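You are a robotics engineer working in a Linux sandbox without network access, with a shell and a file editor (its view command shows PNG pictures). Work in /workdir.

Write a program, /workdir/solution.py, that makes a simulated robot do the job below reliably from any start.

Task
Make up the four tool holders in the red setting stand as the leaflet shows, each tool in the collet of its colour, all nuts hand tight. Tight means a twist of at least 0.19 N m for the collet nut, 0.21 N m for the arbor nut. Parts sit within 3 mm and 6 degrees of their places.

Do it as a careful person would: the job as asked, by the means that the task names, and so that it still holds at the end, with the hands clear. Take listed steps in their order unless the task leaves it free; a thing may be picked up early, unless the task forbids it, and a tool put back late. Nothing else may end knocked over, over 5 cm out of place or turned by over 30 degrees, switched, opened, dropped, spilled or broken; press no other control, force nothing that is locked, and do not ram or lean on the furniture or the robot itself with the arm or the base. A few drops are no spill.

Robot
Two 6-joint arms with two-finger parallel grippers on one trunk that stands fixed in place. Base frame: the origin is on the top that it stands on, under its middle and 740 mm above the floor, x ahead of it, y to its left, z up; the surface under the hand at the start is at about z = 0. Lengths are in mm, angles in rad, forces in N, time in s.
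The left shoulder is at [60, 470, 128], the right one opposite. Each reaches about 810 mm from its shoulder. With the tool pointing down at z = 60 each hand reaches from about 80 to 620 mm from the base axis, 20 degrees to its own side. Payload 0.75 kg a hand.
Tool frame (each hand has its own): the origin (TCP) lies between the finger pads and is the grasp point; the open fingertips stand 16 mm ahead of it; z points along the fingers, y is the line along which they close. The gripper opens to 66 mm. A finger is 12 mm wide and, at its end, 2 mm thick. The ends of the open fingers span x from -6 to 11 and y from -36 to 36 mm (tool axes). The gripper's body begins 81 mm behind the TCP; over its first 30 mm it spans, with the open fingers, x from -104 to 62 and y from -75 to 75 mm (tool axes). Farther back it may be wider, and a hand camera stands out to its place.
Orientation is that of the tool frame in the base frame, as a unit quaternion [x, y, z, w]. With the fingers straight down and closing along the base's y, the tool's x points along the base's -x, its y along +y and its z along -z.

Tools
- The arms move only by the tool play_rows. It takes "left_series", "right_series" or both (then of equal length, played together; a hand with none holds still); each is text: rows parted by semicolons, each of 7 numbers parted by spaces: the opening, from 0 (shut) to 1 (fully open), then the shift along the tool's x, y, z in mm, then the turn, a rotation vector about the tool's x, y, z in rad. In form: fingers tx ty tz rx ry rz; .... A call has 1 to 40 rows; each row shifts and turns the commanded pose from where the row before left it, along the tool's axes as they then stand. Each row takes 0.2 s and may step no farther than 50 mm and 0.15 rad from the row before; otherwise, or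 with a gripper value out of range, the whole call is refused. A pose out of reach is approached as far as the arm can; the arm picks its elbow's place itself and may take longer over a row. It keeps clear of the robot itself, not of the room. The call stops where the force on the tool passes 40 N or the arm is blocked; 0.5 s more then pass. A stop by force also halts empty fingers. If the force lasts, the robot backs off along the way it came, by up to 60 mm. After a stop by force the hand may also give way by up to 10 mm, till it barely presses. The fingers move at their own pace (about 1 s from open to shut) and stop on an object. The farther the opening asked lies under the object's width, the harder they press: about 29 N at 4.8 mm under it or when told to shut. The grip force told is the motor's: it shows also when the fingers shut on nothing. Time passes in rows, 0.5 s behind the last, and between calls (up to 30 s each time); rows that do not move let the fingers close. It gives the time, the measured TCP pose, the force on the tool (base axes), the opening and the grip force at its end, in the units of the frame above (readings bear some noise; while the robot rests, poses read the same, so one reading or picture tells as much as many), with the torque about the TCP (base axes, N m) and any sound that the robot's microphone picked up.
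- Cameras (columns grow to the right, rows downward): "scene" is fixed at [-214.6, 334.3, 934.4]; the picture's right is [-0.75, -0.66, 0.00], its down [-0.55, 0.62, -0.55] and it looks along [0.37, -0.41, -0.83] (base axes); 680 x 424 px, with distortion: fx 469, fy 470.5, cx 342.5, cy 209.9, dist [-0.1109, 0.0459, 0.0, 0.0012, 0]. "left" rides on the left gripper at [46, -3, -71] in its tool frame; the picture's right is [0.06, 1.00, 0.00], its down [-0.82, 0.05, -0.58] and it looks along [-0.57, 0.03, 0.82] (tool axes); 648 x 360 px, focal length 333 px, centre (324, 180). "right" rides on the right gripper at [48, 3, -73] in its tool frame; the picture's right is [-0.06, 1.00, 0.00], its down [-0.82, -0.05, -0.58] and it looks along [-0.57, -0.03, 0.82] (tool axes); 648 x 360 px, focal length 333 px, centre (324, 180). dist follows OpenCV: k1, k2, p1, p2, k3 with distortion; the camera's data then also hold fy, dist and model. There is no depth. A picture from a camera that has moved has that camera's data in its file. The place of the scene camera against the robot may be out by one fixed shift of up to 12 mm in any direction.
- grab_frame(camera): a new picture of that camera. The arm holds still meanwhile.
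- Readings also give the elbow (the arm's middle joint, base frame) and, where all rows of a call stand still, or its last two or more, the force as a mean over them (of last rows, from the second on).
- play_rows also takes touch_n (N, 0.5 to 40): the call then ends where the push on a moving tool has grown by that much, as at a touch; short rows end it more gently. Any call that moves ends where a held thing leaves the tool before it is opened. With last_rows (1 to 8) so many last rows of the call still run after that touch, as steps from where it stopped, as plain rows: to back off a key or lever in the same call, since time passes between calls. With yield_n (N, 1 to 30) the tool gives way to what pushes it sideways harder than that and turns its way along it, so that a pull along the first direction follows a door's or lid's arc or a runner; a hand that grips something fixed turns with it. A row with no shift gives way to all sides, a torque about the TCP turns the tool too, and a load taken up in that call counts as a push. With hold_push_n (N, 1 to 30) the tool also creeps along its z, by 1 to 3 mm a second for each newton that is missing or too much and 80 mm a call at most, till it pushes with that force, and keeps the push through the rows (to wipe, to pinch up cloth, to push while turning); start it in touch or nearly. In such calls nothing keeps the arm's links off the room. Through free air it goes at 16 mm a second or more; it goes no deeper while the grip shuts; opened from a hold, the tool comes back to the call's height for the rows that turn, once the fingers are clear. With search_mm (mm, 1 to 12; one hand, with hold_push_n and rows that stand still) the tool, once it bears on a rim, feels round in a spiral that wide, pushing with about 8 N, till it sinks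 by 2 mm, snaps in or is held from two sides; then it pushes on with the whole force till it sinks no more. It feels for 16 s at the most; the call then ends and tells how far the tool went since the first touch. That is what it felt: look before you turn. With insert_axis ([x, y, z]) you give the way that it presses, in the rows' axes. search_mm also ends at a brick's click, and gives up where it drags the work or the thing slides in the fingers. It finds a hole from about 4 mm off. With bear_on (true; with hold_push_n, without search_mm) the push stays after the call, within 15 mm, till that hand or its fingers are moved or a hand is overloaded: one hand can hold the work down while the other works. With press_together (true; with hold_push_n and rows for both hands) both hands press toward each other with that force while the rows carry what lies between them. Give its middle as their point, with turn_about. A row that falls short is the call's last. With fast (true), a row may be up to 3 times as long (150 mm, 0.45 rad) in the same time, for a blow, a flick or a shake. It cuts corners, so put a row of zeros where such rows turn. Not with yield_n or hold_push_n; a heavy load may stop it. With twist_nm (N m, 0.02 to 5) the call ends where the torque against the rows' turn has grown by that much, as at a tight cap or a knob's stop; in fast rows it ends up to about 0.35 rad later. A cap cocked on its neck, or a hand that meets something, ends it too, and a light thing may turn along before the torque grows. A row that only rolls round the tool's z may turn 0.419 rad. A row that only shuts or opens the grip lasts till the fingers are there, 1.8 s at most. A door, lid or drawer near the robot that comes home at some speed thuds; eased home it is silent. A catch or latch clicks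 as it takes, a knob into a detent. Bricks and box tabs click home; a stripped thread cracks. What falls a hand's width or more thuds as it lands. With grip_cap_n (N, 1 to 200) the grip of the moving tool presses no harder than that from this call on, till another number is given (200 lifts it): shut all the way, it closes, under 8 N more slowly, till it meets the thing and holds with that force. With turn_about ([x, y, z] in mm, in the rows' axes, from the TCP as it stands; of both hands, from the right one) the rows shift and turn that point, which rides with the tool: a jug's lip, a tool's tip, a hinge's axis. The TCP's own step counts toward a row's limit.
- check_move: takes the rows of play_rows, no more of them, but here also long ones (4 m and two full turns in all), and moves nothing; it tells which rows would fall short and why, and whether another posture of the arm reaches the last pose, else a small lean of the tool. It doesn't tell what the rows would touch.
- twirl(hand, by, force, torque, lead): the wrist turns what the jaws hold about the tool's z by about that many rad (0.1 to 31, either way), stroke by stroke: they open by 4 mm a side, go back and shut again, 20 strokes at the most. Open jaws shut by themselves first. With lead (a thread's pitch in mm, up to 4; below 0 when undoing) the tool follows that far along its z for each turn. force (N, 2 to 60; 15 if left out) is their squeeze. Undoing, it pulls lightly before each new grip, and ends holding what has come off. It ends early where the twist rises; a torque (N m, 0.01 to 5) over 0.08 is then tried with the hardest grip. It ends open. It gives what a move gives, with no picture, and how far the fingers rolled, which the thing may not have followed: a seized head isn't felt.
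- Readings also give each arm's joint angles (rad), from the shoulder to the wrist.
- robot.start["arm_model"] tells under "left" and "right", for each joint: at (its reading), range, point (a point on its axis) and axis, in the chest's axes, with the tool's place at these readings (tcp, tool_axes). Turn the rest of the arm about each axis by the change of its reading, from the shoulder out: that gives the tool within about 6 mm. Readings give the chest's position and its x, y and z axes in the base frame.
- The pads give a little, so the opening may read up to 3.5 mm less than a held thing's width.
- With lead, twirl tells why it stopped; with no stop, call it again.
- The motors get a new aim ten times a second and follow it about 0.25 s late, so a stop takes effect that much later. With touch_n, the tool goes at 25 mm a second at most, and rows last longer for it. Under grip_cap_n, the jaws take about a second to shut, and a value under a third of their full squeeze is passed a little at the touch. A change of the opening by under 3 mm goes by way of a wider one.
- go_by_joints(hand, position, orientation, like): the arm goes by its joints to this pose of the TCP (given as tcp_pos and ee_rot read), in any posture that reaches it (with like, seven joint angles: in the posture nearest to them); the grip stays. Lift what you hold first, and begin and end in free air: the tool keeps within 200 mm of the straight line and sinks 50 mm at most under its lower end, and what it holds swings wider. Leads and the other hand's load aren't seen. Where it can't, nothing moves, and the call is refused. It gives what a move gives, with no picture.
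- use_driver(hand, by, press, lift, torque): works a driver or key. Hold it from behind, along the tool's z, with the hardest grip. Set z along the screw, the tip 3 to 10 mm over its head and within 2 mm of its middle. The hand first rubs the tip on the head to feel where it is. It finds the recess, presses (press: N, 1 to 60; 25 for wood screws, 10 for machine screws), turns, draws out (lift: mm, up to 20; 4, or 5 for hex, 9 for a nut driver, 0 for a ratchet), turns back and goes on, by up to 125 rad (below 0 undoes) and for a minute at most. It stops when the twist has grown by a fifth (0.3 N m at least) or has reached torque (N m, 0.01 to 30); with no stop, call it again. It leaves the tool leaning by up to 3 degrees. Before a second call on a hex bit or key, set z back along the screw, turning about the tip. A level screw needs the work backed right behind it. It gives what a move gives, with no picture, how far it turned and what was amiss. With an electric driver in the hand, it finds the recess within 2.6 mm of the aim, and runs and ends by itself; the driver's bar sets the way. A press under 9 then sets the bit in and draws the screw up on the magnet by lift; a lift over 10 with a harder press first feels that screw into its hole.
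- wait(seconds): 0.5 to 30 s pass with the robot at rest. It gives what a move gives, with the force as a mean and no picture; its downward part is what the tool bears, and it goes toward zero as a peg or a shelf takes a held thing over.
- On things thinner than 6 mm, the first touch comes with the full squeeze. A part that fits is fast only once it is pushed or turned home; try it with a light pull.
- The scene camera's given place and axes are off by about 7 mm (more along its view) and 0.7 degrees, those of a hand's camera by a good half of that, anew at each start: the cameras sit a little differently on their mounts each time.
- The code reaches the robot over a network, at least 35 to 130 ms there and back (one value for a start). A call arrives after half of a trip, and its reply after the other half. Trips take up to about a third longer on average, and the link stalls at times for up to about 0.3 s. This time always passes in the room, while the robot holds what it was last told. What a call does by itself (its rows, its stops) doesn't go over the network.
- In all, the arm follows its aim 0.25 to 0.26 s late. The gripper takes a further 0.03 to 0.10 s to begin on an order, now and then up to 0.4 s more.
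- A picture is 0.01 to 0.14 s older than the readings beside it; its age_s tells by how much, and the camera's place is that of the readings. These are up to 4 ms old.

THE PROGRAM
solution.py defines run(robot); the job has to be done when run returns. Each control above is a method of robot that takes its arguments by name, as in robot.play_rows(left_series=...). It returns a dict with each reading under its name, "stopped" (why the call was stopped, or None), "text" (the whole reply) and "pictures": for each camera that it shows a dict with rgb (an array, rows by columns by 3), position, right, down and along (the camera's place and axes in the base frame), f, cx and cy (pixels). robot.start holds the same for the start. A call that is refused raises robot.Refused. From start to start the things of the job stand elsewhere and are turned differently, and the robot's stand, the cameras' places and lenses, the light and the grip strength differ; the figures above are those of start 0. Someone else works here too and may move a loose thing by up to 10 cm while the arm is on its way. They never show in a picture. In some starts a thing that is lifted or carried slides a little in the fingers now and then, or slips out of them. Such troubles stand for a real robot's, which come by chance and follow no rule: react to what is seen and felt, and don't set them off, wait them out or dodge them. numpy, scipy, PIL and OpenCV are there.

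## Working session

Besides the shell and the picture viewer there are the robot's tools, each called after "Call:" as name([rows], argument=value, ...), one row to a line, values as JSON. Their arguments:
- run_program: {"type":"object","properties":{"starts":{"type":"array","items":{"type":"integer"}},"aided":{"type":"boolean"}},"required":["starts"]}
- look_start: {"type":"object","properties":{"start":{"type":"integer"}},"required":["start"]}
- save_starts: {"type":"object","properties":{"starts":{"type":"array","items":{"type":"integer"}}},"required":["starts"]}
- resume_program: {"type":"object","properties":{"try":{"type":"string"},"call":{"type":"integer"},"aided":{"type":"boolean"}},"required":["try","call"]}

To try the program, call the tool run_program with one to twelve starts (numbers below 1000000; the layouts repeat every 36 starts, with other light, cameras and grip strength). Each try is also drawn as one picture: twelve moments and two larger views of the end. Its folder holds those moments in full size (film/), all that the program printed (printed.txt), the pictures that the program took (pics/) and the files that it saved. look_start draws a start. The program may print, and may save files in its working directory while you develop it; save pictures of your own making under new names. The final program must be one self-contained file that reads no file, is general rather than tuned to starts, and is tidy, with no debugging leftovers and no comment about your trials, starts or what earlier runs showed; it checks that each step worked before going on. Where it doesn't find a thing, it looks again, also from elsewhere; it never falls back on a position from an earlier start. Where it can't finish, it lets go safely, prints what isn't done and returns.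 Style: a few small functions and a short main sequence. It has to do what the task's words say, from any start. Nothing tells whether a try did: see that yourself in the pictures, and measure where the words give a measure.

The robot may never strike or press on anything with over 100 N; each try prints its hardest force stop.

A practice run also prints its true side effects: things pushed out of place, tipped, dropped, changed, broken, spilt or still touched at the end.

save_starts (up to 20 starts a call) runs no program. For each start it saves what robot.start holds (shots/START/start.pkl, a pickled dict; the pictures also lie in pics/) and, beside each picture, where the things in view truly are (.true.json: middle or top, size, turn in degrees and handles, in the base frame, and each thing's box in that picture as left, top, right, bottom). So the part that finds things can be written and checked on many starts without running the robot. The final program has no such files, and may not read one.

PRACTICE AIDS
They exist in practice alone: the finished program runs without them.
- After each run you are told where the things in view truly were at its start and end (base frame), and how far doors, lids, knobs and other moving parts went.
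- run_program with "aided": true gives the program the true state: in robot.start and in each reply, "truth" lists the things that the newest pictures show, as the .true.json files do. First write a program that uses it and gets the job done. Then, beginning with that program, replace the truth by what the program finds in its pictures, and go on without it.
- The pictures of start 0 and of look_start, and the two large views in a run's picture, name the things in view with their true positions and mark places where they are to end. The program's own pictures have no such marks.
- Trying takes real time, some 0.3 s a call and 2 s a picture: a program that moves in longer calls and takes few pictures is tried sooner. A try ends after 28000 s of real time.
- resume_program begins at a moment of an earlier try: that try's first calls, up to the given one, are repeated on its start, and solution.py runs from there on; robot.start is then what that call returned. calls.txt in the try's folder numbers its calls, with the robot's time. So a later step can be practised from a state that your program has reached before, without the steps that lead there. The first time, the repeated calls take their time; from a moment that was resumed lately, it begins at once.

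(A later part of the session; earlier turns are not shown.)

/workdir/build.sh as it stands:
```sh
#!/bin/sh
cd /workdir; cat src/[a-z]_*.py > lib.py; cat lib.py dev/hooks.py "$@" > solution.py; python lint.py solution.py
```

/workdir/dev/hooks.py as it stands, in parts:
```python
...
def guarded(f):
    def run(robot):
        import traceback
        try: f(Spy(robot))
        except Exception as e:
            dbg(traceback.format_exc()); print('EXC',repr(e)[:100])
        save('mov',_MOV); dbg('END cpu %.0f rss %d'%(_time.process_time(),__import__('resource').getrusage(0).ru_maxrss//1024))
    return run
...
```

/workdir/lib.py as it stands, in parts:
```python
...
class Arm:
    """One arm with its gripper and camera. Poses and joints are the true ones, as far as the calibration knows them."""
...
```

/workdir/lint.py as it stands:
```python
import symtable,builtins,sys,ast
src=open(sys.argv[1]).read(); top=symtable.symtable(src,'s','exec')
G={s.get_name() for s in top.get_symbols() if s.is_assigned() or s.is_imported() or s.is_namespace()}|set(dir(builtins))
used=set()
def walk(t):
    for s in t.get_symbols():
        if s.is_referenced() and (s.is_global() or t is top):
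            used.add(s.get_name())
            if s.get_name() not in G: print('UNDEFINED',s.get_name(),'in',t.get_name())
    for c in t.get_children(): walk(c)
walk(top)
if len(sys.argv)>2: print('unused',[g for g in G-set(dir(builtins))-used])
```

Call:
run_program(starts=[129,130,131,132,133,134,135,136,137,138], aided=false)

```text
start 129: the program ran to its end; ended at 1697 s after 1659 calls; force stops 0; side effects: none; picture: runs/039_start129/film.png
truly, at the start (base frame, mm): collet chuck middle [380.0, 17.0, 22.0], turned 21.0 degrees; yellow collet middle [576.0, -389.0, 17.0], turned 98.0 degrees; drill middle [453.0, -367.0, 56.0], turned -90.0 degrees; collet chuck middle [243.0, 427.0, 23.0], turned -107.0 degrees; blue collet middle [518.0, -435.0, 17.0], turned 58.0 degrees; reamer middle [453.0, -223.0, 58.0], turned -90.0 degrees; collet chuck middle [315.0, 237.0, 22.0], turned 9.0 degrees; green collet middle [543.0, -310.0, 17.0], turned -39.0 degrees; end mill middle [453.0, -295.0, 50.0], turned -90.0 degrees; brush arbor middle [398.0, 444.0, 22.0], turned -1.0 degrees; spacer sleeve middle [250.0, -195.0, 32.0], turned -90.0 degrees; brush washer middle [396.0, -341.0, 29.0], turned 140.0 degrees; collet nut middle [355.0, -219.0, 35.0], turned 169.0 degrees; collet nut middle [333.0, -295.0, 35.0], turned -90.0 degrees; collet nut middle [333.0, -367.0, 35.0], turned -90.0 degrees; arbor nut middle [250.0, -397.0, 31.0], turned -90.0 degrees
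truly, at the end (base frame, mm): collet chuck middle [295.0, -13.0, 77.0], turned 89.0 degrees; yellow collet middle [295.0, 157.0, 135.0], turned 43.0 degrees; drill middle [295.0, 157.0, 166.0], turned -165.0 degrees; collet chuck middle [295.0, 73.0, 77.0], turned 89.0 degrees; blue collet middle [295.0, 73.0, 135.0], turned 83.0 degrees; reamer middle [295.0, 73.0, 168.0], turned 65.0 degrees; collet chuck middle [295.0, 157.0, 77.0], turned 89.0 degrees; end mill middle [294.0, -13.0, 160.0], turned -53.0 degrees; brush arbor middle [295.0, -98.0, 91.0], turned 89.0 degrees; spacer sleeve middle [295.0, -98.0, 126.0], turned 36.0 degrees; deburring brush middle [295.0, -98.0, 141.0], turned -77.0 degrees; brush washer middle [295.0, -98.0, 152.0], turned 175.0 degrees; collet nut middle [295.0, 157.0, 142.0], turned 93.0 degrees; collet nut middle [295.0, 73.0, 142.0], turned 140.0 degrees; collet nut middle [295.0, -13.0, 142.0], turned 111.0 degrees; arbor nut middle [295.0, -98.0, 164.0], turned 98.0 degrees
Starting over: the reamer was not where it had been
Starting over: the reamer cannot be given as it is held
Putting down: there is no place for the reamer
All four holders are made up.

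start 130: the program ran to its end; ended at 1469 s after 1457 calls; force stops 0; side effects: none; picture: runs/039_start130/film.png
truly, at the start (base frame, mm): collet chuck middle [216.0, 455.0, 22.0], turned 9.0 degrees; yellow collet middle [373.0, -468.0, 17.0], turned -98.0 degrees; drill middle [451.0, -354.0, 56.0], turned -88.0 degrees; collet chuck middle [300.0, 261.0, 22.0], turned -161.0 degrees; blue collet middle [552.0, -170.0, 17.0], turned 96.0 degrees; reamer middle [445.0, -210.0, 58.0], turned -88.0 degrees; collet chuck middle [395.0, 64.0, 22.0], turned -45.0 degrees; green collet middle [531.0, -422.0, 17.0], turned -139.0 degrees; end mill middle [448.0, -282.0, 50.0], turned -88.0 degrees; brush arbor middle [390.0, 464.0, 22.0], turned -4.0 degrees; spacer sleeve middle [241.0, -190.0, 32.0], turned -88.0 degrees; deburring brush middle [247.0, -250.0, 31.0], turned 0.0 degrees; brush washer middle [251.0, -389.0, 29.0], turned 151.0 degrees; collet nut middle [339.0, -246.0, 35.0], turned 3.0 degrees; collet nut middle [395.0, -181.0, 35.0], turned 96.0 degrees; collet nut middle [331.0, -359.0, 35.0], turned -88.0 degrees
truly, at the end (base frame, mm): collet chuck middle [295.0, 72.0, 77.0], turned 89.0 degrees; drill middle [296.0, 159.0, 166.0], turned -158.0 degrees; collet chuck middle [295.0, 158.0, 77.0], turned 89.0 degrees; blue collet middle [295.0, 72.0, 135.0], turned 105.0 degrees; reamer middle [295.0, 72.0, 168.0], turned -63.0 degrees; collet chuck middle [295.0, -13.0, 77.0], turned -91.0 degrees; end mill middle [295.0, -13.0, 160.0], turned -46.0 degrees; brush arbor middle [295.0, -97.0, 91.0], turned 89.0 degrees; spacer sleeve middle [295.0, -97.0, 126.0], turned 45.0 degrees; deburring brush middle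 [295.0, -97.0, 141.0], turned 14.0 degrees; brush washer middle [295.0, -97.0, 152.0], turned -172.0 degrees; collet nut middle [295.0, 72.0, 142.0], turned -89.0 degrees; collet nut middle [295.0, -13.0, 142.0], turned -78.0 degrees; collet nut middle [295.0, 158.0, 142.0], turned -133.0 degrees; arbor nut middle [295.0, -97.0, 164.0], turned 129.0 degrees; holder carrier middle [294.0, 364.0, 40.0], turned -74.0 degrees
All four holders are made up.

start 131: the program ran to its end; ended at 1546 s after 1631 calls; force stops 0; side effects: none; picture: runs/039_start131/film.png
truly, at the start (base frame, mm): collet chuck middle [401.0, -15.0, 22.0], turned -12.0 degrees; yellow collet middle [191.0, -486.0, 17.0], turned 97.0 degrees; drill middle [453.0, -367.0, 56.0], turned -90.0 degrees; collet chuck middle [202.0, 411.0, 22.0], turned -84.0 degrees; blue collet middle [77.0, -236.0, 17.0], turned -82.0 degrees; reamer middle [453.0, -223.0, 58.0], turned -90.0 degrees; collet chuck middle [153.0, 142.0, 22.0], turned -67.0 degrees; green collet middle [429.0, 49.0, 17.0], turned -27.0 degrees; end mill middle [453.0, -295.0, 50.0], turned -90.0 degrees; brush arbor middle [373.0, 87.0, 22.0], turned 166.0 degrees; deburring brush middle [250.0, -265.0, 31.0], turned -90.0 degrees; brush washer middle [405.0, -254.0, 29.0], turned -97.0 degrees; collet nut middle [333.0, -223.0, 35.0], turned -90.0 degrees; collet nut middle [338.0, -309.0, 35.0], turned -99.0 degrees; collet nut middle [333.0, -367.0, 35.0], turned -90.0 degrees; arbor nut middle [250.0, -397.0, 31.0], turned -90.0 degrees
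truly, at the end (base frame, mm): collet chuck middle [295.0, 73.0, 77.0], turned -91.0 degrees; yellow collet middle [295.0, 158.0, 135.0], turned -16.0 degrees; drill middle [295.0, 158.0, 166.0], turned -172.0 degrees; collet chuck middle [295.0, 157.0, 77.0], turned 89.0 degrees; blue collet middle [295.0, 73.0, 135.0], turned -95.0 degrees; reamer middle [295.0, 74.0, 168.0], turned -58.0 degrees; collet chuck middle [295.0, -12.0, 77.0], turned -91.0 degrees; end mill middle [295.0, -12.0, 160.0], turned -55.0 degrees; brush arbor middle [295.0, -97.0, 91.0], turned -91.0 degrees; spacer sleeve middle [295.0, -97.0, 126.0], turned -145.0 degrees; deburring brush middle [295.0, -97.0, 141.0], turned -76.0 degrees; brush washer middle [295.0, -98.0, 152.0], turned -69.0 degrees; collet nut middle [295.0, 157.0, 142.0], turned 97.0 degrees; collet nut middle [295.0, 73.0, 142.0], turned 50.0 degrees; collet nut middle [295.0, -12.0, 142.0], turned 106.0 degrees; arbor nut middle [295.0, -97.0, 164.0], turned 102.0 degrees
Starting over: the chuck was not where it had been
All four holders are made up.

start 132: the program ran to its end; ended at 2334 s after 1955 calls; force stops 0; side effects: none; picture: runs/039_start132/film.png
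truly, at the start (base frame, mm): collet chuck middle [283.0, 138.0, 23.0], turned -77.0 degrees; yellow collet middle [462.0, -142.0, 17.0], turned 114.0 degrees; drill middle [453.0, -467.0, 56.0], turned -90.0 degrees; collet chuck middle [314.0, 376.0, 22.0], turned 141.0 degrees; blue collet middle [115.0, -314.0, 17.0], turned 34.0 degrees; reamer middle [453.0, -323.0, 58.0], turned -90.0 degrees; collet chuck middle [442.0, 137.0, 22.0], turned 102.0 degrees; green collet middle [241.0, -573.0, 17.0], turned 36.0 degrees; end mill middle [453.0, -395.0, 50.0], turned -90.0 degrees; brush arbor middle [149.0, 194.0, 22.0], turned -31.0 degrees; spacer sleeve middle [250.0, -295.0, 32.0], turned -90.0 degrees; deburring brush middle [250.0, -365.0, 31.0], turned -90.0 degrees; brush washer middle [250.0, -438.0, 29.0], turned -90.0 degrees; collet nut middle [333.0, -323.0, 35.0], turned -90.0 degrees; collet nut middle [333.0, -395.0, 35.0], turned -90.0 degrees; collet nut middle [333.0, -467.0, 35.0], turned -90.0 degrees
truly, at the end (base frame, mm): collet chuck middle [283.0, 138.0, 23.0], turned -77.0 degrees; yellow collet middle [462.0, -142.0, 17.0], turned 114.0 degrees; drill middle [453.0, -467.0, 56.0], turned -90.0 degrees; collet chuck middle [314.0, 376.0, 22.0], turned 141.0 degrees; blue collet middle [115.0, -314.0, 17.0], turned 34.0 degrees; reamer middle [453.0, -323.0, 58.0], turned -90.0 degrees; collet chuck middle [442.0, 137.0, 22.0], turned 102.0 degrees; green collet middle [241.0, -573.0, 17.0], turned 36.0 degrees; end mill middle [453.0, -395.0, 50.0], turned -90.0 degrees; brush arbor middle [295.0, -197.0, 91.0], turned -90.0 degrees; spacer sleeve middle [250.0, -295.0, 32.0], turned -90.0 degrees; deburring brush middle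 [250.0, -365.0, 31.0], turned -90.0 degrees; brush washer middle [250.0, -438.0, 29.0], turned -90.0 degrees; collet nut middle [333.0, -323.0, 35.0], turned -90.0 degrees; collet nut middle [333.0, -395.0, 35.0], turned -90.0 degrees; collet nut middle [333.0, -467.0, 35.0], turned -90.0 degrees
Starting over: the arbor has slipped out
Starting over: the arbor has slipped out
Starting over: the arbor was not where it had been
The arbor is not to be found.
Not done: arbor at T7, chuck at T6, chuck at T5, chuck at T4, yellow collet at T4, blue collet at T5, green collet at T6, drill at T4, reamer at T5, end mill at T6, collet nut at T4, collet nut at T5, collet nut at T6, spacer at T7, brush at T7, washer at T7, arbor nut at T7

start 133: the program ran to its end; ended at 1536 s after 1591 calls; force stops 0; side effects: none; picture: runs/039_start133/film.png
truly, at the start (base frame, mm): collet chuck middle [447.0, 191.0, 22.0], turned 94.0 degrees; yellow collet middle [310.0, -179.0, 11.0], turned 172.0 degrees; collet chuck middle [167.0, 338.0, 22.0], turned 63.0 degrees; blue collet middle [522.0, -216.0, 17.0], turned 109.0 degrees; reamer middle [443.0, -251.0, 58.0], turned -84.0 degrees; collet chuck middle [365.0, 57.0, 22.0], turned 67.0 degrees; green collet middle [143.0, 7.0, 17.0], turned -75.0 degrees; end mill middle [450.0, -322.0, 50.0], turned -84.0 degrees; brush arbor middle [202.0, 81.0, 23.0], turned -17.0 degrees; spacer sleeve middle [342.0, -336.0, 32.0], turned 95.0 degrees; deburring brush middle [245.0, -312.0, 31.0], turned -84.0 degrees; brush washer middle [252.0, -385.0, 29.0], turned -84.0 degrees; collet nut middle [323.0, -262.0, 35.0], turned -84.0 degrees; collet nut middle [403.0, -422.0, 35.0], turned 87.0 degrees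; collet nut middle [325.0, -429.0, 35.0], turned -137.0 degrees; arbor nut middle [258.0, -444.0, 31.0], turned -84.0 degrees
truly, at the end (base frame, mm): collet chuck middle [295.0, -12.0, 77.0], turned -91.0 degrees; yellow collet middle [295.0, 158.0, 135.0], turned -105.0 degrees; drill middle [295.0, 158.0, 166.0], turned -160.0 degrees; collet chuck middle [295.0, 158.0, 77.0], turned 89.0 degrees; blue collet middle [295.0, 73.0, 135.0], turned 51.0 degrees; reamer middle [295.0, 73.0, 168.0], turned -42.0 degrees; collet chuck middle [295.0, 73.0, 77.0], turned -91.0 degrees; end mill middle [295.0, -12.0, 160.0], turned -51.0 degrees; brush arbor middle [295.0, -98.0, 91.0], turned -91.0 degrees; spacer sleeve middle [295.0, -98.0, 126.0], turned 133.0 degrees; deburring brush middle [295.0, -98.0, 141.0], turned -71.0 degrees; brush washer middle [295.0, -98.0, 152.0], turned -69.0 degrees; collet nut middle [295.0, -12.0, 142.0], turned 101.0 degrees; collet nut middle [295.0, 158.0, 142.0], turned 55.0 degrees; collet nut middle [295.0, 73.0, 142.0], turned 158.0 degrees; arbor nut middle [295.0, -98.0, 164.0], turned 123.0 degrees
All four holders are made up.

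start 134: the program ran to its end; ended at 1398 s after 1379 calls; force stops 0; side effects: none; picture: runs/039_start134/film.png
truly, at the start (base frame, mm): collet chuck middle [140.0, 319.0, 22.0], turned 42.0 degrees; yellow collet middle [389.0, -240.0, 17.0], turned -10.0 degrees; drill middle [459.0, -565.0, 56.0], turned -86.0 degrees; collet chuck middle [207.0, -101.0, 22.0], turned 6.0 degrees; blue collet middle [299.0, -721.0, 17.0], turned 55.0 degrees; reamer middle [450.0, -421.0, 58.0], turned -86.0 degrees; collet chuck middle [136.0, 135.0, 22.0], turned -61.0 degrees; green collet middle [162.0, -333.0, 17.0], turned -3.0 degrees; end mill middle [455.0, -493.0, 50.0], turned -86.0 degrees; brush arbor middle [365.0, 121.0, 22.0], turned -167.0 degrees; spacer sleeve middle [373.0, -407.0, 32.0], turned -91.0 degrees; deburring brush middle [250.0, -477.0, 31.0], turned -86.0 degrees; brush washer middle [255.0, -549.0, 29.0], turned -86.0 degrees; collet nut middle [402.0, -484.0, 35.0], turned -25.0 degrees; collet nut middle [335.0, -501.0, 35.0], turned -86.0 degrees; collet nut middle [364.0, -565.0, 35.0], turned 45.0 degrees
truly, at the end (base frame, mm): collet chuck middle [295.0, -127.0, 77.0], turned -91.0 degrees; yellow collet middle [295.0, -43.0, 135.0], turned 18.0 degrees; drill middle [295.0, -43.0, 166.0], turned -14.0 degrees; collet chuck middle [295.0, -212.0, 77.0], turned -91.0 degrees; blue collet middle [295.0, -128.0, 135.0], turned 150.0 degrees; reamer middle [295.0, -128.0, 168.0], turned -43.0 degrees; collet chuck middle [295.0, -43.0, 77.0], turned 89.0 degrees; green collet middle [294.0, -213.0, 135.0], turned -1.0 degrees; end mill middle [295.0, -213.0, 160.0], turned -43.0 degrees; brush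 arbor middle [295.0, -297.0, 91.0], turned 89.0 degrees; deburring brush middle [295.0, -297.0, 141.0], turned -50.0 degrees; brush washer middle [295.0, -297.0, 152.0], turned -19.0 degrees; collet nut middle [295.0, -212.0, 142.0], turned -135.0 degrees; collet nut middle [295.0, -127.0, 142.0], turned 107.0 degrees; collet nut middle [295.0, -43.0, 142.0], turned -78.0 degrees; arbor nut middle [295.0, -297.0, 164.0], turned 113.0 degrees
Starting over: the right arm was stopped on its way
All four holders are made up.

start 135: the program ran to its end; ended at 1501 s after 1404 calls; force stops 0; side effects: none; picture: runs/039_start135/film.png
truly, at the start (base frame, mm): collet chuck middle [46.0, 194.0, 23.0], turned 37.0 degrees; yellow collet middle [341.0, -639.0, 17.0], turned 13.0 degrees; drill middle [453.0, -567.0, 56.0], turned -90.0 degrees; collet chuck middle [50.0, 113.0, 22.0], turned -67.0 degrees; blue collet middle [648.0, -503.0, 17.0], turned -156.0 degrees; reamer middle [453.0, -423.0, 58.0], turned -90.0 degrees; collet chuck middle [374.0, -37.0, 22.0], turned -57.0 degrees; green collet middle [97.0, -273.0, 17.0], turned 30.0 degrees; end mill middle [453.0, -495.0, 50.0], turned -90.0 degrees; brush arbor middle [113.0, -152.0, 23.0], turned 151.0 degrees; spacer sleeve middle [250.0, -395.0, 32.0], turned -90.0 degrees; deburring brush middle [250.0, -465.0, 31.0], turned -90.0 degrees; brush washer middle [397.0, -534.0, 29.0], turned 27.0 degrees; collet nut middle [333.0, -423.0, 35.0], turned -90.0 degrees; collet nut middle [333.0, -495.0, 35.0], turned -90.0 degrees; collet nut middle [333.0, -567.0, 35.0], turned -90.0 degrees
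truly, at the end (base frame, mm): collet chuck middle [295.0, -42.0, 77.0], turned 89.0 degrees; drill middle [295.0, -43.0, 166.0], turned -21.0 degrees; collet chuck middle [295.0, -127.0, 77.0], turned 89.0 degrees; blue collet middle [295.0, -128.0, 135.0], turned 0.0 degrees; reamer middle [295.0, -127.0, 168.0], turned -19.0 degrees; collet chuck middle [295.0, -212.0, 77.0], turned 89.0 degrees; green collet middle [295.0, -213.0, 135.0], turned -3.0 degrees; end mill middle [295.0, -213.0, 160.0], turned -46.0 degrees; deburring brush middle [295.0, -298.0, 141.0], turned -92.0 degrees; collet nut middle [295.0, -42.0, 142.0], turned 126.0 degrees; collet nut middle [295.0, -212.0, 142.0], turned 99.0 degrees; collet nut middle [295.0, -127.0, 142.0], turned 135.0 degrees; arbor nut middle [295.0, -298.0, 164.0], turned 137.0 degrees; collet board middle [345.0, -495.0, 12.0], turned -90.0 degrees
All four holders are made up.

start 136: the program ran to its end; ended at 1632 s after 1658 calls; force stops 0; side effects: none; picture: runs/039_start136/film.png
truly, at the start (base frame, mm): collet chuck middle [162.0, 57.0, 22.0], turned -96.0 degrees; yellow collet middle [131.0, -125.0, 17.0], turned 175.0 degrees; drill middle [449.0, -490.0, 56.0], turned -89.0 degrees; collet chuck middle [337.0, 75.0, 20.0], turned -155.0 degrees; blue collet middle [77.0, -151.0, 17.0], turned -159.0 degrees; reamer middle [447.0, -346.0, 58.0], turned -89.0 degrees; collet chuck middle [175.0, 227.0, 22.0], turned 106.0 degrees; green collet middle [217.0, -557.0, 11.0], turned 37.0 degrees; end mill middle [448.0, -418.0, 50.0], turned -89.0 degrees; brush arbor middle [376.0, 184.0, 22.0], turned -99.0 degrees; spacer sleeve middle [244.0, -321.0, 32.0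], turned -89.0 degrees; deburring brush middle [245.0, -391.0, 31.0], turned -89.0 degrees; brush washer middle [246.0, -464.0, 29.0], turned -89.0 degrees; collet nut middle [327.0, -348.0, 35.0], turned -89.0 degrees; collet nut middle [328.0, -420.0, 35.0], turned -89.0 degrees; collet nut middle [343.0, -505.0, 35.0], turned -65.0 degrees
truly, at the end (base frame, mm): collet chuck middle [245.0, 58.0, 77.0], turned -91.0 degrees; yellow collet middle [246.0, 58.0, 135.0], turned 178.0 degrees; drill middle [246.0, 58.0, 166.0], turned -16.0 degrees; collet chuck middle [245.0, -113.0, 77.0], turned -91.0 degrees; blue collet middle [245.0, -28.0, 135.0], turned -164.0 degrees; reamer middle [245.0, -28.0, 168.0], turned -34.0 degrees; collet chuck middle [245.0, -28.0, 77.0], turned -91.0 degrees; end mill middle [245.0, -114.0, 160.0], turned -33.0 degrees; brush arbor middle [245.0, -197.0, 91.0], turned -91.0 degrees; spacer sleeve middle [245.0, -197.0, 126.0], turned -69.0 degrees; deburring brush middle [245.0, -197.0, 141.0], turned -61.0 degrees; brush washer middle [245.0, -197.0, 152.0], turned 6.0 degrees; collet nut middle [245.0, -113.0, 142.0], turned 78.0 degrees; collet nut middle [245.0, -28.0, 142.0], turned 138.0 degrees; collet nut middle [245.0, 58.0, 142.0], turned 48.0 degrees; arbor nut middle [245.0, -197.0, 164.0], turned 100.0 degrees
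Starting over: the right arm was stopped on its way
All four holders are made up.

start 137: the program ran to its end; ended at 1364 s after 1418 calls; force stops 0; side effects: none; picture: runs/039_start137/film.png
truly, at the start (base frame, mm): collet chuck middle [387.0, 278.0, 22.0], turned -140.0 degrees; yellow collet middle [383.0, -179.0, 17.0], turned 36.0 degrees; drill middle [453.0, -467.0, 56.0], turned -90.0 degrees; collet chuck middle [240.0, 328.0, 73.0], turned -85.0 degrees; blue collet middle [370.0, -558.0, 17.0], turned 134.0 degrees; reamer middle [453.0, -323.0, 58.0], turned -90.0 degrees; collet chuck middle [96.0, 330.0, 22.0], turned -161.0 degrees; green collet middle [400.0, -56.0, 17.0], turned 169.0 degrees; end mill middle [453.0, -395.0, 50.0], turned -90.0 degrees; brush arbor middle [144.0, 237.0, 22.0], turned 101.0 degrees; deburring brush middle [250.0, -365.0, 31.0], turned -90.0 degrees; brush washer middle [250.0, -438.0, 29.0], turned -90.0 degrees; collet nut middle [333.0, -323.0, 35.0], turned -90.0 degrees; collet nut middle [339.0, -467.0, 35.0], turned 100.0 degrees; collet nut middle [402.0, -371.0, 35.0], turned -74.0 degrees; arbor nut middle [250.0, -497.0, 31.0], turned -90.0 degrees
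truly, at the end (base frame, mm): collet chuck middle [295.0, -27.0, 77.0], turned -91.0 degrees; yellow collet middle [295.0, 57.0, 135.0], turned -85.0 degrees; drill middle [295.0, 57.0, 166.0], turned -27.0 degrees; collet chuck middle [295.0, -113.0, 77.0], turned -91.0 degrees; blue collet middle [295.0, -27.0, 135.0], turned -162.0 degrees; reamer middle [295.0, -27.0, 168.0], turned -82.0 degrees; collet chuck middle [295.0, 57.0, 77.0], turned -91.0 degrees; green collet middle [295.0, -113.0, 135.0], turned -162.0 degrees; end mill middle [295.0, -112.0, 160.0], turned -41.0 degrees; brush arbor middle [295.0, -198.0, 91.0], turned 89.0 degrees; deburring brush middle [295.0, -198.0, 141.0], turned -70.0 degrees; brush washer middle [295.0, -198.0, 152.0], turned -85.0 degrees; collet nut middle [295.0, -113.0, 142.0], turned 66.0 degrees; collet nut middle [295.0, -27.0, 142.0], turned -47.0 degrees; collet nut middle [295.0, 57.0, 142.0], turned 112.0 degrees; arbor nut middle [295.0, -198.0, 164.0], turned 121.0 degrees
All four holders are made up.

start 138: the program ran to its end; ended at 1426 s after 1354 calls; force stops 0; side effects: none; picture: runs/039_start138/film.png
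truly, at the start (base frame, mm): collet chuck middle [104.0, 92.0, 23.0], turned 13.0 degrees; yellow collet middle [186.0, -232.0, 17.0], turned 156.0 degrees; drill middle [453.0, -467.0, 56.0], turned -90.0 degrees; collet chuck middle [207.0, 141.0, 22.0], turned 31.0 degrees; blue collet middle [217.0, -569.0, 17.0], turned 76.0 degrees; reamer middle [453.0, -323.0, 58.0], turned -90.0 degrees; collet chuck middle [185.0, 46.0, 22.0], turned 61.0 degrees; green collet middle [561.0, -441.0, 17.0], turned -175.0 degrees; brush arbor middle [173.0, 299.0, 22.0], turned 102.0 degrees; spacer sleeve middle [250.0, -295.0, 32.0], turned -90.0 degrees; deburring brush middle [237.0, -356.0, 31.0], turned 7.0 degrees; brush washer middle [250.0, -438.0, 29.0], turned -90.0 degrees; collet nut middle [332.0, -302.0, 35.0], turned 162.0 degrees; collet nut middle [333.0, -395.0, 35.0], turned -90.0 degrees; collet nut middle [376.0, -461.0, 35.0], turned -55.0 degrees; arbor nut middle [250.0, -497.0, 31.0], turned -90.0 degrees
truly, at the end (base frame, mm): collet chuck middle [295.0, 58.0, 77.0], turned 89.0 degrees; yellow collet middle [295.0, 57.0, 135.0], turned 161.0 degrees; drill middle [295.0, 58.0, 166.0], turned -14.0 degrees; collet chuck middle [295.0, -28.0, 77.0], turned 89.0 degrees; blue collet middle [295.0, -28.0, 135.0], turned 164.0 degrees; reamer middle [295.0, -27.0, 168.0], turned -50.0 degrees; collet chuck middle [295.0, -112.0, 77.0], turned -91.0 degrees; green collet middle [296.0, -112.0, 135.0], turned -123.0 degrees; end mill middle [296.0, -112.0, 160.0], turned -42.0 degrees; brush arbor middle [295.0, -197.0, 91.0], turned 89.0 degrees; deburring brush middle [295.0, -197.0, 141.0], turned 27.0 degrees; brush washer middle [295.0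, -197.0, 152.0], turned -86.0 degrees; collet nut middle [295.0, -112.0, 142.0], turned -151.0 degrees; collet nut middle [295.0, 58.0, 142.0], turned 118.0 degrees; collet nut middle [295.0, -28.0, 142.0], turned 169.0 degrees; arbor nut middle [295.0, -197.0, 164.0], turned 123.0 degrees
Starting over: the arbor was not where it had been
All four holders are made up.
```

```bash
cd /workdir; ls runs/039_start132 | head; ls runs/039_start132/pics | wc -l; ls runs/039_start132/pics | sed -n '1,6p;60,70p'; wc -l runs/039_start132/calls.txt; grep -n "grab_frame" runs/039_start132/calls.txt | sed -n '30,75p' | cut -c1-80 | tr '\n' ';' | cut -c1-2500; sed -n 1,3p runs/039_start132/calls.txt | cut -c1-300
```

```text
calls.txt
film
film.png
pics
printed.txt
solution.py
842
000_left.json
000_left.png
000_right.json
000_right.png
000_scene.json
000_scene.png
1035_right.png
1039_right.json
1039_right.png
1043_right.json
1043_right.png
1050_left.json
1050_left.png
1054_left.json
1054_left.png
1061_right.json
1061_right.png
1955 runs/039_start132/calls.txt
132:132 142.6 s grab_frame;136:136 145.5 s grab_frame;143:143 179.9 s grab_frame;147:147 184.3 s grab_frame;154:154 192.7 s grab_frame;158:158 198.1 s grab_frame;162:162 201.6 s grab_frame;166:166 219.5 s grab_frame;170:170 225.7 s grab_frame;183:183 234.8 s grab_frame;188:188 246.4 s grab_frame;195:195 249.8 s grab_frame;218:218 268.2 s grab_frame;222:222 272.2 s grab_frame;231:231 280.7 s grab_frame;235:235 283.7 s grab_frame;242:242 287.4 s grab_frame;254:254 298.4 s grab_frame;270:270 320.5 s grab_frame;274:274 322.8 s grab_frame;278:278 326.4 s grab_frame;301:301 344.7 s grab_frame;305:305 349.9 s grab_frame;309:309 353.2 s grab_frame;313:313 356.0 s grab_frame;317:317 363.3 s grab_frame;321:321 370.8 s grab_frame;325:325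 373.4 s grab_frame;329:329 381.5 s grab_frame;333:333 384.5 s grab_frame;337:337 395.4 s grab_frame;341:341 398.9 s grab_frame;345:345 403.0 s grab_frame;349:349 405.9 s grab_frame;353:353 408.1 s grab_frame;357:357 411.8 s grab_frame;361:361 415.1 s grab_frame;365:365 421.1 s grab_frame;369:369 424.5 s grab_frame;373:373 427.5 s grab_frame;380:380 439.3 s grab_frame;384:384 443.9 s grab_frame;391:391 459.0 s grab_frame;395:395 464.0 s grab_frame;399:399 469.0 s grab_frame;403:403 475.6 s grab_frame;
1 1.1 s go_by_joints
2 1.2 s check_move
3 1.3 s check_move
```

View /workdir/runs/039_start132/film.png

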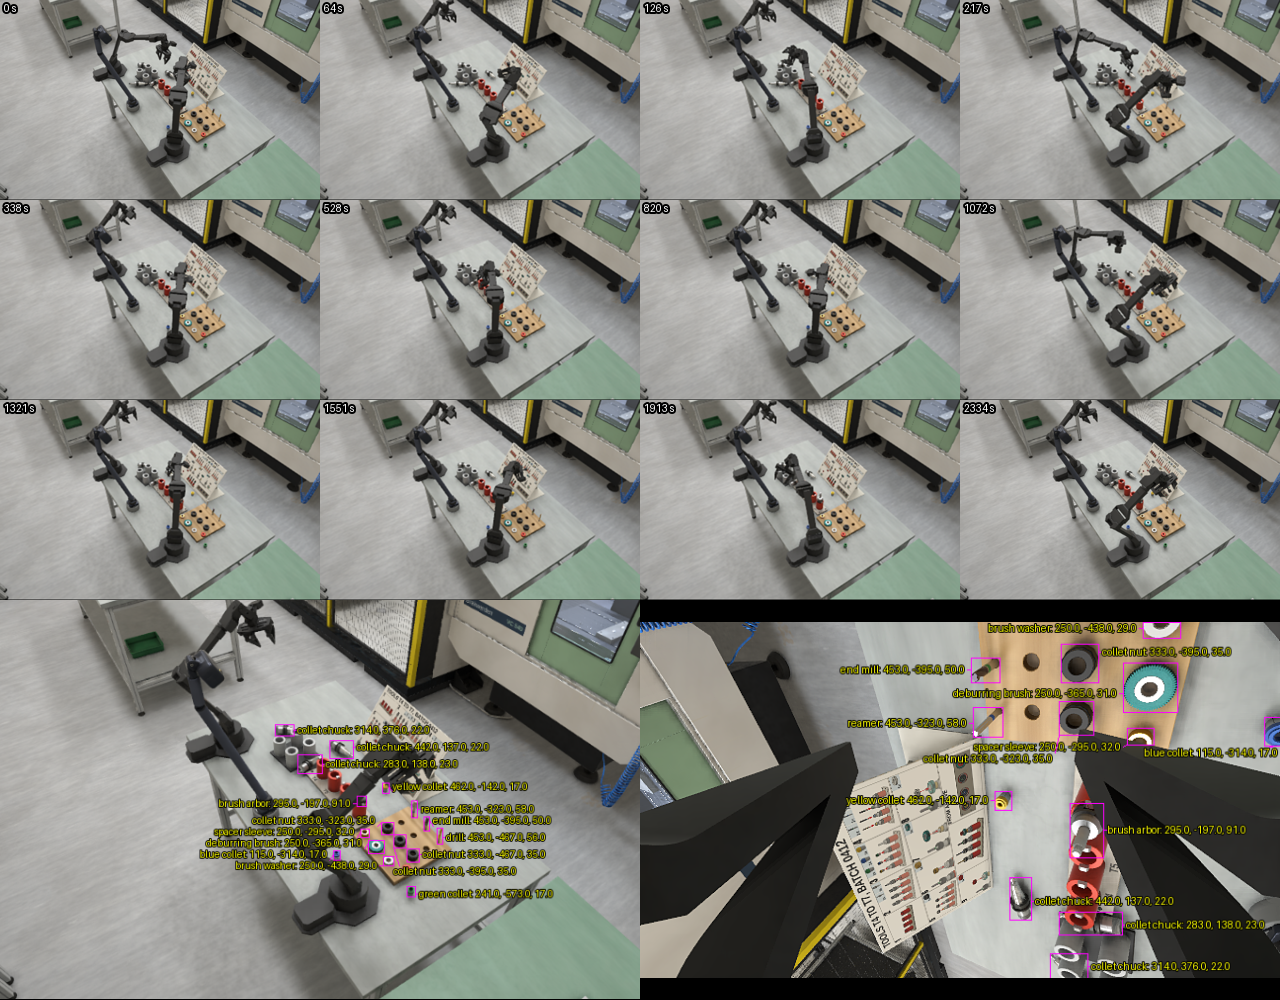

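```bash
cd /workdir && cat > t132.py <<'EOF'
import sys,glob,cv2,numpy as np
d='runs/'+sys.argv[1]; ims=[]
for n in sys.argv[2].split(','):
    f=glob.glob('%s/pics/%03d_*.png'%(d,int(n)))[0]; im=cv2.imread(f); im=cv2.resize(im,None,fx=0.75,fy=0.75,interpolation=cv2.INTER_AREA)
    cv2.putText(im,f.split('/')[-1][:-4],(5,20),0,0.7,(0,0,255),2); ims.append(im)
while len(ims)%3: ims.append(0*ims[0])
cv2.imwrite('tmp/a.png',np.vstack([np.hstack(ims[i:i+3]) for i in range(0,len(ims),3)]))
EOF
python t132.py 039_start132 242,254,270,274,278,301,305,309,313,317,321,325; sed -n 236,310p runs/039_start132/calls.txt | grep -v check_move | cut -c1-100 | tr '\n' ';'; cat runs/039_start132/pics/305_*.json | cut -c1-600
```

```text
237 284.9 s play_rows;239 286.4 s play_rows;241 287.3 s play_rows;242 287.4 s grab_frame;244 289.4 s play_rows;245 290.2 s play_rows;246 291.2 s play_rows;248 292.2 s play_rows;250 293.7 s play_rows;253 298.3 s play_rows;254 298.4 s grab_frame;255 299.9 s play_rows;257 301.4 s play_rows;259 302.9 s play_rows;260 303.9 s play_rows;261 312.9 s play_rows;262 313.7 s play_rows;263 314.9 s play_rows;265 316.8 s play_rows;266 317.9 s go_by_joints;269 320.4 s play_rows;270 320.5 s grab_frame;273 322.8 s play_rows;274 322.8 s grab_frame;277 326.3 s play_rows;278 326.4 s grab_frame;279 328.1 s play_rows;281 329.7 s play_rows;283 330.6 s play_rows;285 332.1 s play_rows;287 332.9 s play_rows;289 333.9 s play_rows;290 335.1 s play_rows;292 337.6 s play_rows;293 338.6 s play_rows;294 339.5 s play_rows;295 340.5 s play_rows;297 342.2 s play_rows;300 344.6 s play_rows;301 344.7 s grab_frame;304 349.8 s play_rows;305 349.9 s grab_frame;308 353.1 s play_rows;309 353.2 s grab_frame;Traceback (most recent call last):
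  File "/workdir/t132.py", line 4, in <module>
    f=glob.glob('%s/pics/%03d_*.png'%(d,int(n)))[0]; im=cv2.imread(f); im=cv2.resize(im,None,fx=0.75,fy=0.75,interpolation=cv2.INTER_AREA)
      ~~~~~~~~~~~~~~~~~~~~~~~~~~~~~~~~~~~~~~~~~~^^^
IndexError: list index out of range
cat: 'runs/039_start132/pics/305_*.json': No such file or directory
```

View /workdir/tmp/a.png

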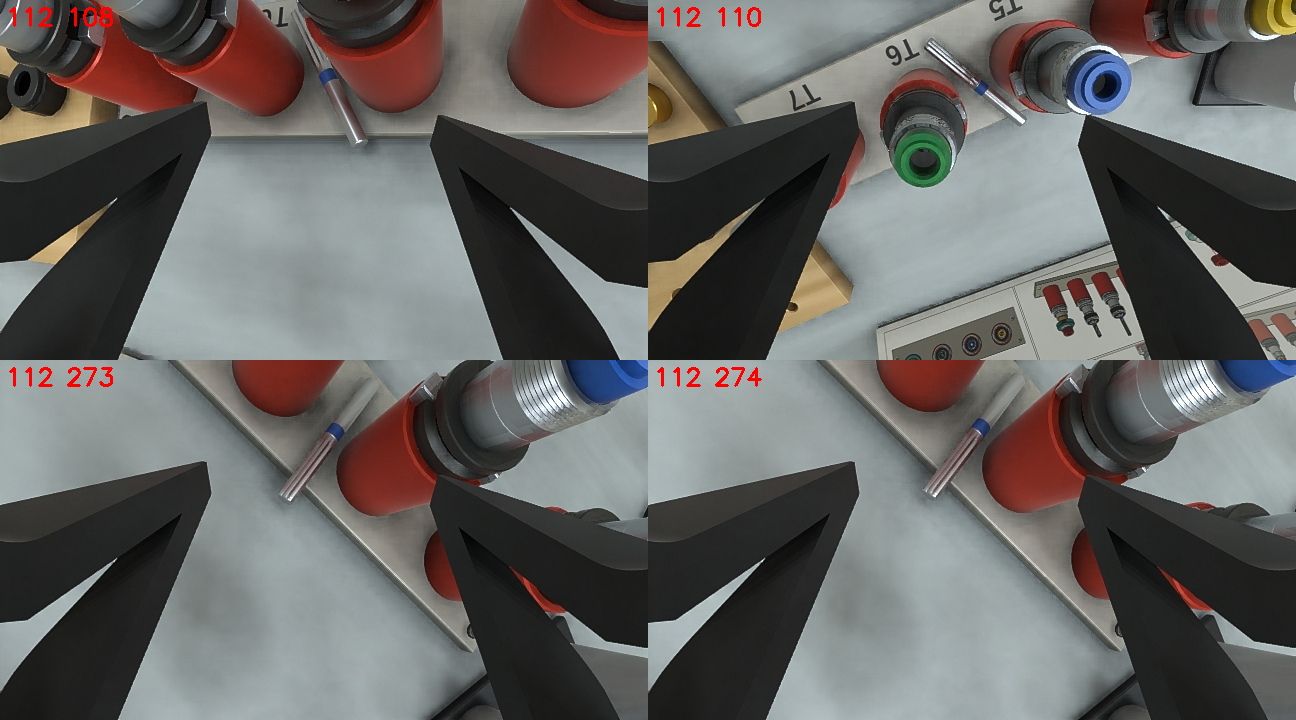

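```bash
cd /workdir && ls runs/039_start132/pics | grep png | sort -n | sed -n '30,90p' | tr '\n' ' '; ls runs/039_start132/pics | grep -c png; grep -c grab_frame runs/039_start132/calls.txt; cat dev/hooks.py
```

```text
133_right.png 137_right.png 145_left.png 150_left.png 154_left.png 162_right.png 166_right.png 174_left.png 179_left.png 183_left.png 188_left.png 192_left.png 206_left.png 212_left.png 219_left.png 243_right.png 248_right.png 257_right.png 261_right.png 269_right.png 281_right.png 299_right.png 303_right.png 307_right.png 331_right.png 335_right.png 339_right.png 344_right.png 348_right.png 352_right.png 356_right.png 361_right.png 365_right.png 369_right.png 373_right.png 378_right.png 382_right.png 386_right.png 390_right.png 394_right.png 398_right.png 403_right.png 407_right.png 414_left.png 418_left.png 426_right.png 430_right.png 434_right.png 439_right.png 443_right.png 447_right.png 451_right.png 459_left.png 466_right.png 470_right.png 474_right.png 478_right.png 483_right.png 487_right.png 491_right.png 495_right.png 421
418
# ---- development hooks
import pickle as _pk, time as _time, os as _os
np.set_printoptions(suppress=True, linewidth=200, precision=2)
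_LOG=open('log.txt','w'); _T=[0.0]; _N=[0]; _CALLS=[0]; _TRUTH=[None]; _MOV=[]
_CK=[0]; _HL=open('held.txt','w'); _ARMS=[]
_init=Arm.__init__
def init(s,*a): _init(s,*a); _ARMS.append(s)
Arm.__init__=init
def dbg(*a):
    print('[%6.1f c%d p%d]'%(_T[0],_CALLS[0],_N[0]),*a,file=_LOG,flush=True)
class Spy:
    def __init__(s,robot): s._r=robot; s.start=robot.start; s.Refused=robot.Refused; _TRUTH[0]=robot.start.get('truth')
    def __getattr__(s,name):
        f=getattr(s._r,name)
        def call(**kw):
            r=f(**kw); _CALLS[0]+=1; _T[0]=r.get('t',_T[0])
            if r.get('truth'): _TRUTH[0]=r['truth']
            if name=='check_move':
                if "every row is in reach" not in r["text"] and _CK[0]!=int(_T[0]): _CK[0]=int(_T[0]); dbg("  CHECK",r['text'][:300].replace('\n',' '))
                return r
            for arm in _ARMS:
                if arm.held is not None and name!='grab_frame' and _TRUTH[0]:
                    q=np.delete(r[arm.side+'_joint angles'],2)*[-arm.sign,1,1,-arm.sign,1,-arm.sign]; b=arm.held.at(arm.tool_at(q+arm.offsets)@arm.in_hand)
                    T=[t for t in _TRUTH[0] if tname(t)==b.name]; t=min(T,key=lambda t:length(t['centre']-b.centre)) if T else None
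                    print('[%6.1f c%d]'%(_T[0],_CALLS[0]),name,b.name,b.centre.round(1),'%.1f'%np.degrees(np.arccos(b.axis[2])),'true',t and (t['centre'],t['tilt']),'gap',r[arm.side+'_finger_gap'],'F',r[arm.side+'_wrist_force'],file=_HL,flush=True)
            if name not in ('grab_frame','go_by_joints') and (name!='play_rows' or 'hold_push_n' in kw or r['stopped'] or 'out of reach' in r['text']):
                side=kw.get('hand') or ('left' if 'left_series' in kw else 'right')
                dbg('  CALL',name,[k for k in kw if 'series' not in k],'stopped',r['stopped'],'|',short(r,side))
            elif name=='play_rows' and ('ound' in r['text'] or 'heard' in r['text']): dbg('  SOUND',short(r,'left' if 'left_series' in kw else 'right'))
            return r
        return call
def short(r,side):
    keep=[l for l in r['text'].split('\n') if not l.startswith(('left_','right_','chest','t:','stops so','stopped')) and 'joints allow' not in l]
    return ' '.join(keep)[:420]+' F%s T%s gap %s'%(r.get(side+'_wrist_force'),r.get(side+'_ft_torque'),r.get(side+'_finger_gap'))
_look=Arm.look
def look(s):
    v=_look(s); v.n=_N[0]; _N[0]+=1
    _os.makedirs('v',exist_ok=True); cv2.imwrite('v/%03d.png'%v.n,v.rgb[...,::-1])
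    _pk.dump(dict(side=s.side,reading=v.reading,gap=v.gap,errors=s.errors,built_mount=s.built_mount,shoulder=s.built_shoulder,grey=s.lens.grey,truth=_TRUTH[0],t=_T[0],call=_CALLS[0],
                  held=None if s.held is None else (s.held.name,s.in_hand)),open('v/%03d.pkl'%v.n,'wb'))
    return v
Arm.look=look
_follow=Arm.follow
def follow(s,path,free=True,**kw):
    q0=s.reading; r=_follow(s,path,free,**kw)
    _MOV.append((s.side,q0,np.array(path)-s.offsets,s.command.copy(),s.reading,s.bias.copy(),free,None if s.held is None else (s.held.name,s.held.at(s.in_hand).centre))); return r
Arm.follow=follow
_fit=fit_edges
def save(name,obj): _pk.dump(obj,open(name+'.pkl','wb'))
class _P(_pk.Pickler):
    def persistent_id(s,o):
        if isinstance(o,type) and globals().get(o.__name__) is o: return ('g',o.__name__)
        if isinstance(o,Spy): return ('r',)
        if isinstance(o,Solid):
            own=[k for k in KINDS if KINDS[k].solid is o]
            named=[k for k,v in globals().items() if v is o]
            return ('s',own[0]) if own else ('g',named[0]) if named else None
def checkpoint(cell,name):
    save('cal',([a.errors for a in cell.arms],cell.stand,[(s[0].side,)+s[1:] for s in cell.sightings],[a.lens.grey for a in cell.arms])); dbg([n for n in KINDS if cell.missing(n)])
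    try: _P(open('ck_%s.pkl'%name,'wb')).dump((cell,_CALLS[0],_N[0],_T[0])); dbg('CHECKPOINT',name,'call',_CALLS[0])
    except Exception as e: dbg('no checkpoint',repr(e))
def restore(robot,path):
    class U(_pk.Unpickler):
        def persistent_load(s,p): return globals()[p[1]] if p[0]=='g' else robot if p[0]=='r' else KINDS[p[1]].solid
    cell,_CALLS[0],_N[0],_T[0]=U(open(path,'rb')).load(); return cell
def tr(*names):
    for t in _TRUTH[0] or []:
        if any(n in t['name'] for n in names): dbg('   TRUE',t['name'],t['centre'],'yaw',t['yaw'],'tilt',t['tilt'],t.get('foot_top_z'))

def guarded(f):
    def run(robot):
        import traceback
        try: f(Spy(robot))
        except Exception as e:
            dbg(traceback.format_exc()); print('EXC',repr(e)[:100])
        save('mov',_MOV); dbg('END cpu %.0f rss %d'%(_time.process_time(),__import__('resource').getrusage(0).ru_maxrss//1024))
    return run
def trn(thing):
    T=[t for t in _TRUTH[0] or [] if tname(t)==thing.name]
    if T:
        t=min(T,key=lambda t:length(np.array(t['centre'])-thing.centre)); dbg('   TRUE',t['name'],t['centre'],'yaw',t['yaw'],'tilt',t['tilt'],t.get('foot_top_z'))

def tname(t): return {'collet chuck':'chuck','brush arbor':'arbor','spacer sleeve':'spacer','deburring brush':'brush','brush washer':'washer'}.get(t['name'],t['name'])
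```

```bash
cd /workdir && python t132.py 039_start132 257,261,269,281,299,303,307,331,335,339,344,348 && cat runs/039_start132/pics/331_*.json | cut -c1-700; grep -n "reamer" runs/039_start129/printed.txt
```

```text
{"position": [279.7, -247.2, 339.3], "right": [-0.1704, 0.969, -0.1792], "down": [0.9735, 0.1938, 0.1218], "along": [0.1527, -0.1537, -0.9763], "f": 332.6, "cx": 324.0, "cy": 180.0, "age_s": 0.043}
1:Starting over: the reamer was not where it had been
2:Starting over: the reamer cannot be given as it is held
3:Putting down: there is no place for the reamer
```

View /workdir/tmp/a.png

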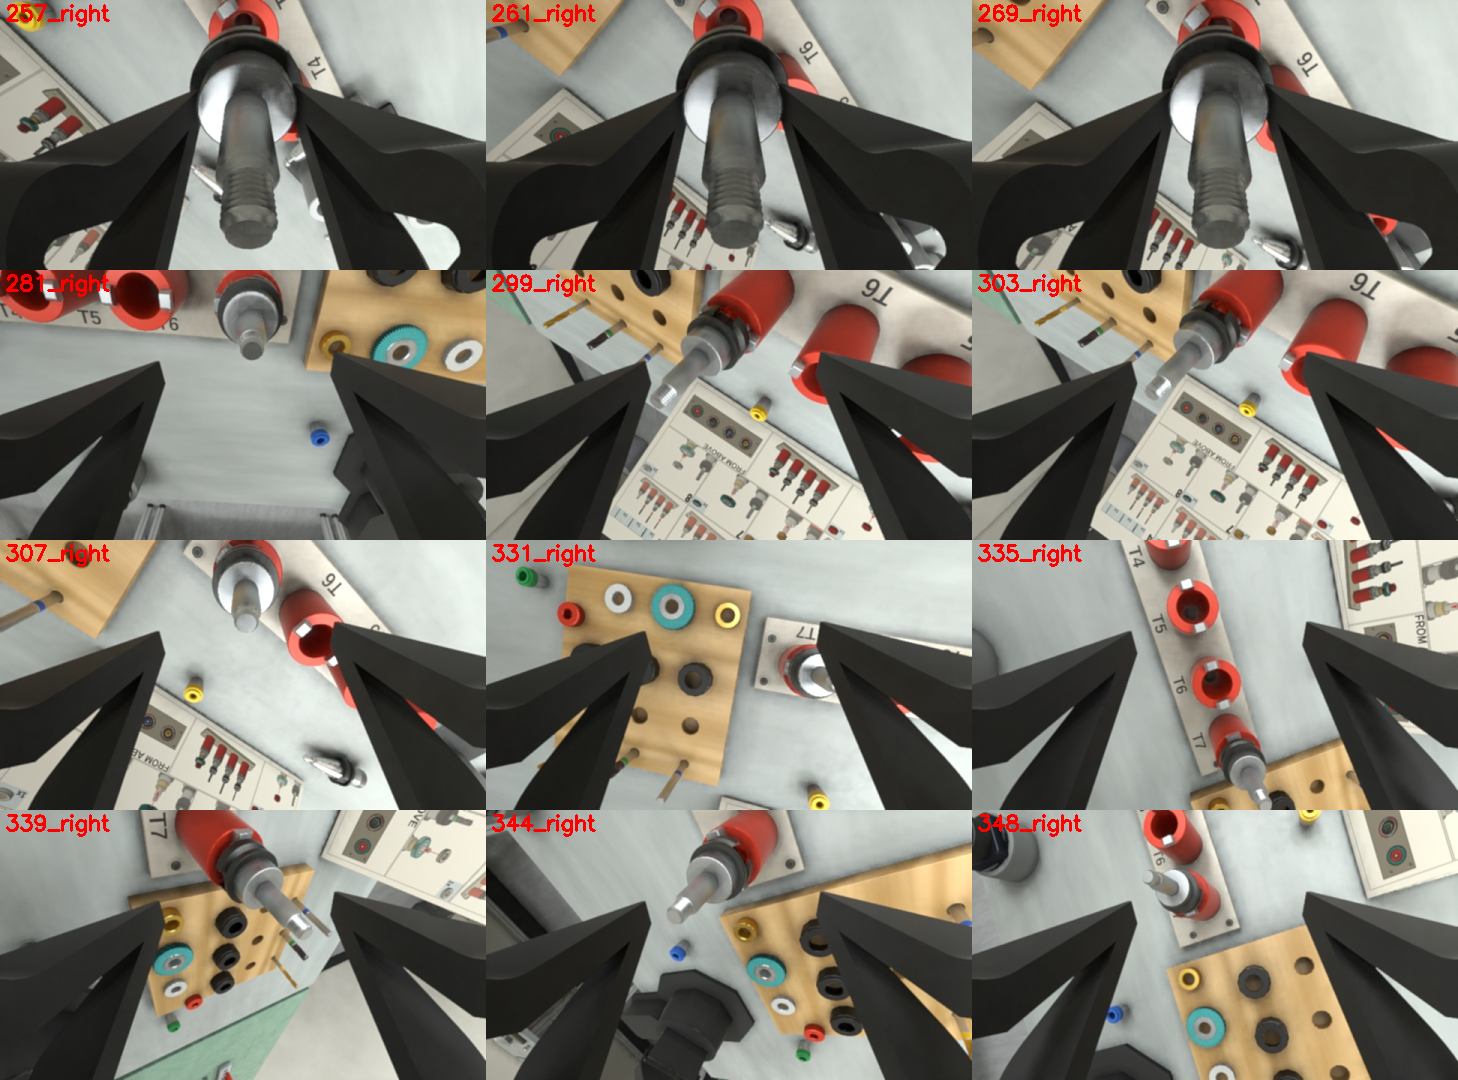

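```bash
cd /workdir && cat > dev/r12.py <<'EOF'
_START=int(_os.getcwd().split('start')[-1]) if 'start' in _os.getcwd() else 0
_look2=Arm.look
def look2(s):
    if _T[0]>{132:430}.get(_START,1e9): raise KeyError('cut')
    return _look2(s)
Arm.look=look2
run=guarded(run)
EOF
./build.sh dev/r12.py
```

```text
UNDEFINED self in top
UNDEFINED self in top
UNDEFINED points in top
```

Call:
run_program(starts=[132], aided=true)

```text
start 132: the program ran to its end; ended at 443 s after 417 calls; force stops 0; side effects: none; picture: runs/040_start132/film.png
truly, at the start (base frame, mm): collet chuck middle [283.0, 138.0, 23.0], turned -77.0 degrees; yellow collet middle [462.0, -142.0, 17.0], turned 114.0 degrees; drill middle [453.0, -467.0, 56.0], turned -90.0 degrees; collet chuck middle [314.0, 376.0, 22.0], turned 141.0 degrees; blue collet middle [115.0, -314.0, 17.0], turned 34.0 degrees; reamer middle [453.0, -323.0, 58.0], turned -90.0 degrees; collet chuck middle [442.0, 137.0, 22.0], turned 102.0 degrees; green collet middle [241.0, -573.0, 17.0], turned 36.0 degrees; end mill middle [453.0, -395.0, 50.0], turned -90.0 degrees; brush arbor middle [149.0, 194.0, 22.0], turned -31.0 degrees; spacer sleeve middle [250.0, -295.0, 32.0], turned -90.0 degrees; deburring brush middle [250.0, -365.0, 31.0], turned -90.0 degrees; brush washer middle [250.0, -438.0, 29.0], turned -90.0 degrees; collet nut middle [333.0, -323.0, 35.0], turned -90.0 degrees; collet nut middle [333.0, -395.0, 35.0], turned -90.0 degrees; collet nut middle [333.0, -467.0, 35.0], turned -90.0 degrees
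truly, at the end (base frame, mm): collet chuck middle [283.0, 138.0, 23.0], turned -77.0 degrees; yellow collet middle [462.0, -142.0, 17.0], turned 114.0 degrees; drill middle [453.0, -467.0, 56.0], turned -90.0 degrees; collet chuck middle [295.0, -113.0, 77.0], turned 91.0 degrees; blue collet middle [115.0, -314.0, 17.0], turned 34.0 degrees; reamer middle [453.0, -323.0, 58.0], turned -90.0 degrees; collet chuck middle [295.0, -27.0, 77.0], turned -90.0 degrees; green collet middle [241.0, -573.0, 17.0], turned 36.0 degrees; end mill middle [453.0, -395.0, 50.0], turned -90.0 degrees; brush arbor middle [295.0, -197.0, 91.0], turned -91.0 degrees; spacer sleeve middle [250.0, -295.0, 32.0], turned -90.0 degrees; deburring brush middle [250.0, -365.0, 31.0], turned -90.0 degrees; brush washer middle [250.0, -438.0, 29.0], turned -90.0 degrees; collet nut middle [333.0, -323.0, 35.0], turned -90.0 degrees; collet nut middle [333.0, -395.0, 35.0], turned -90.0 degrees; collet nut middle [333.0, -467.0, 35.0], turned -90.0 degrees
EXC KeyError('cut')
```

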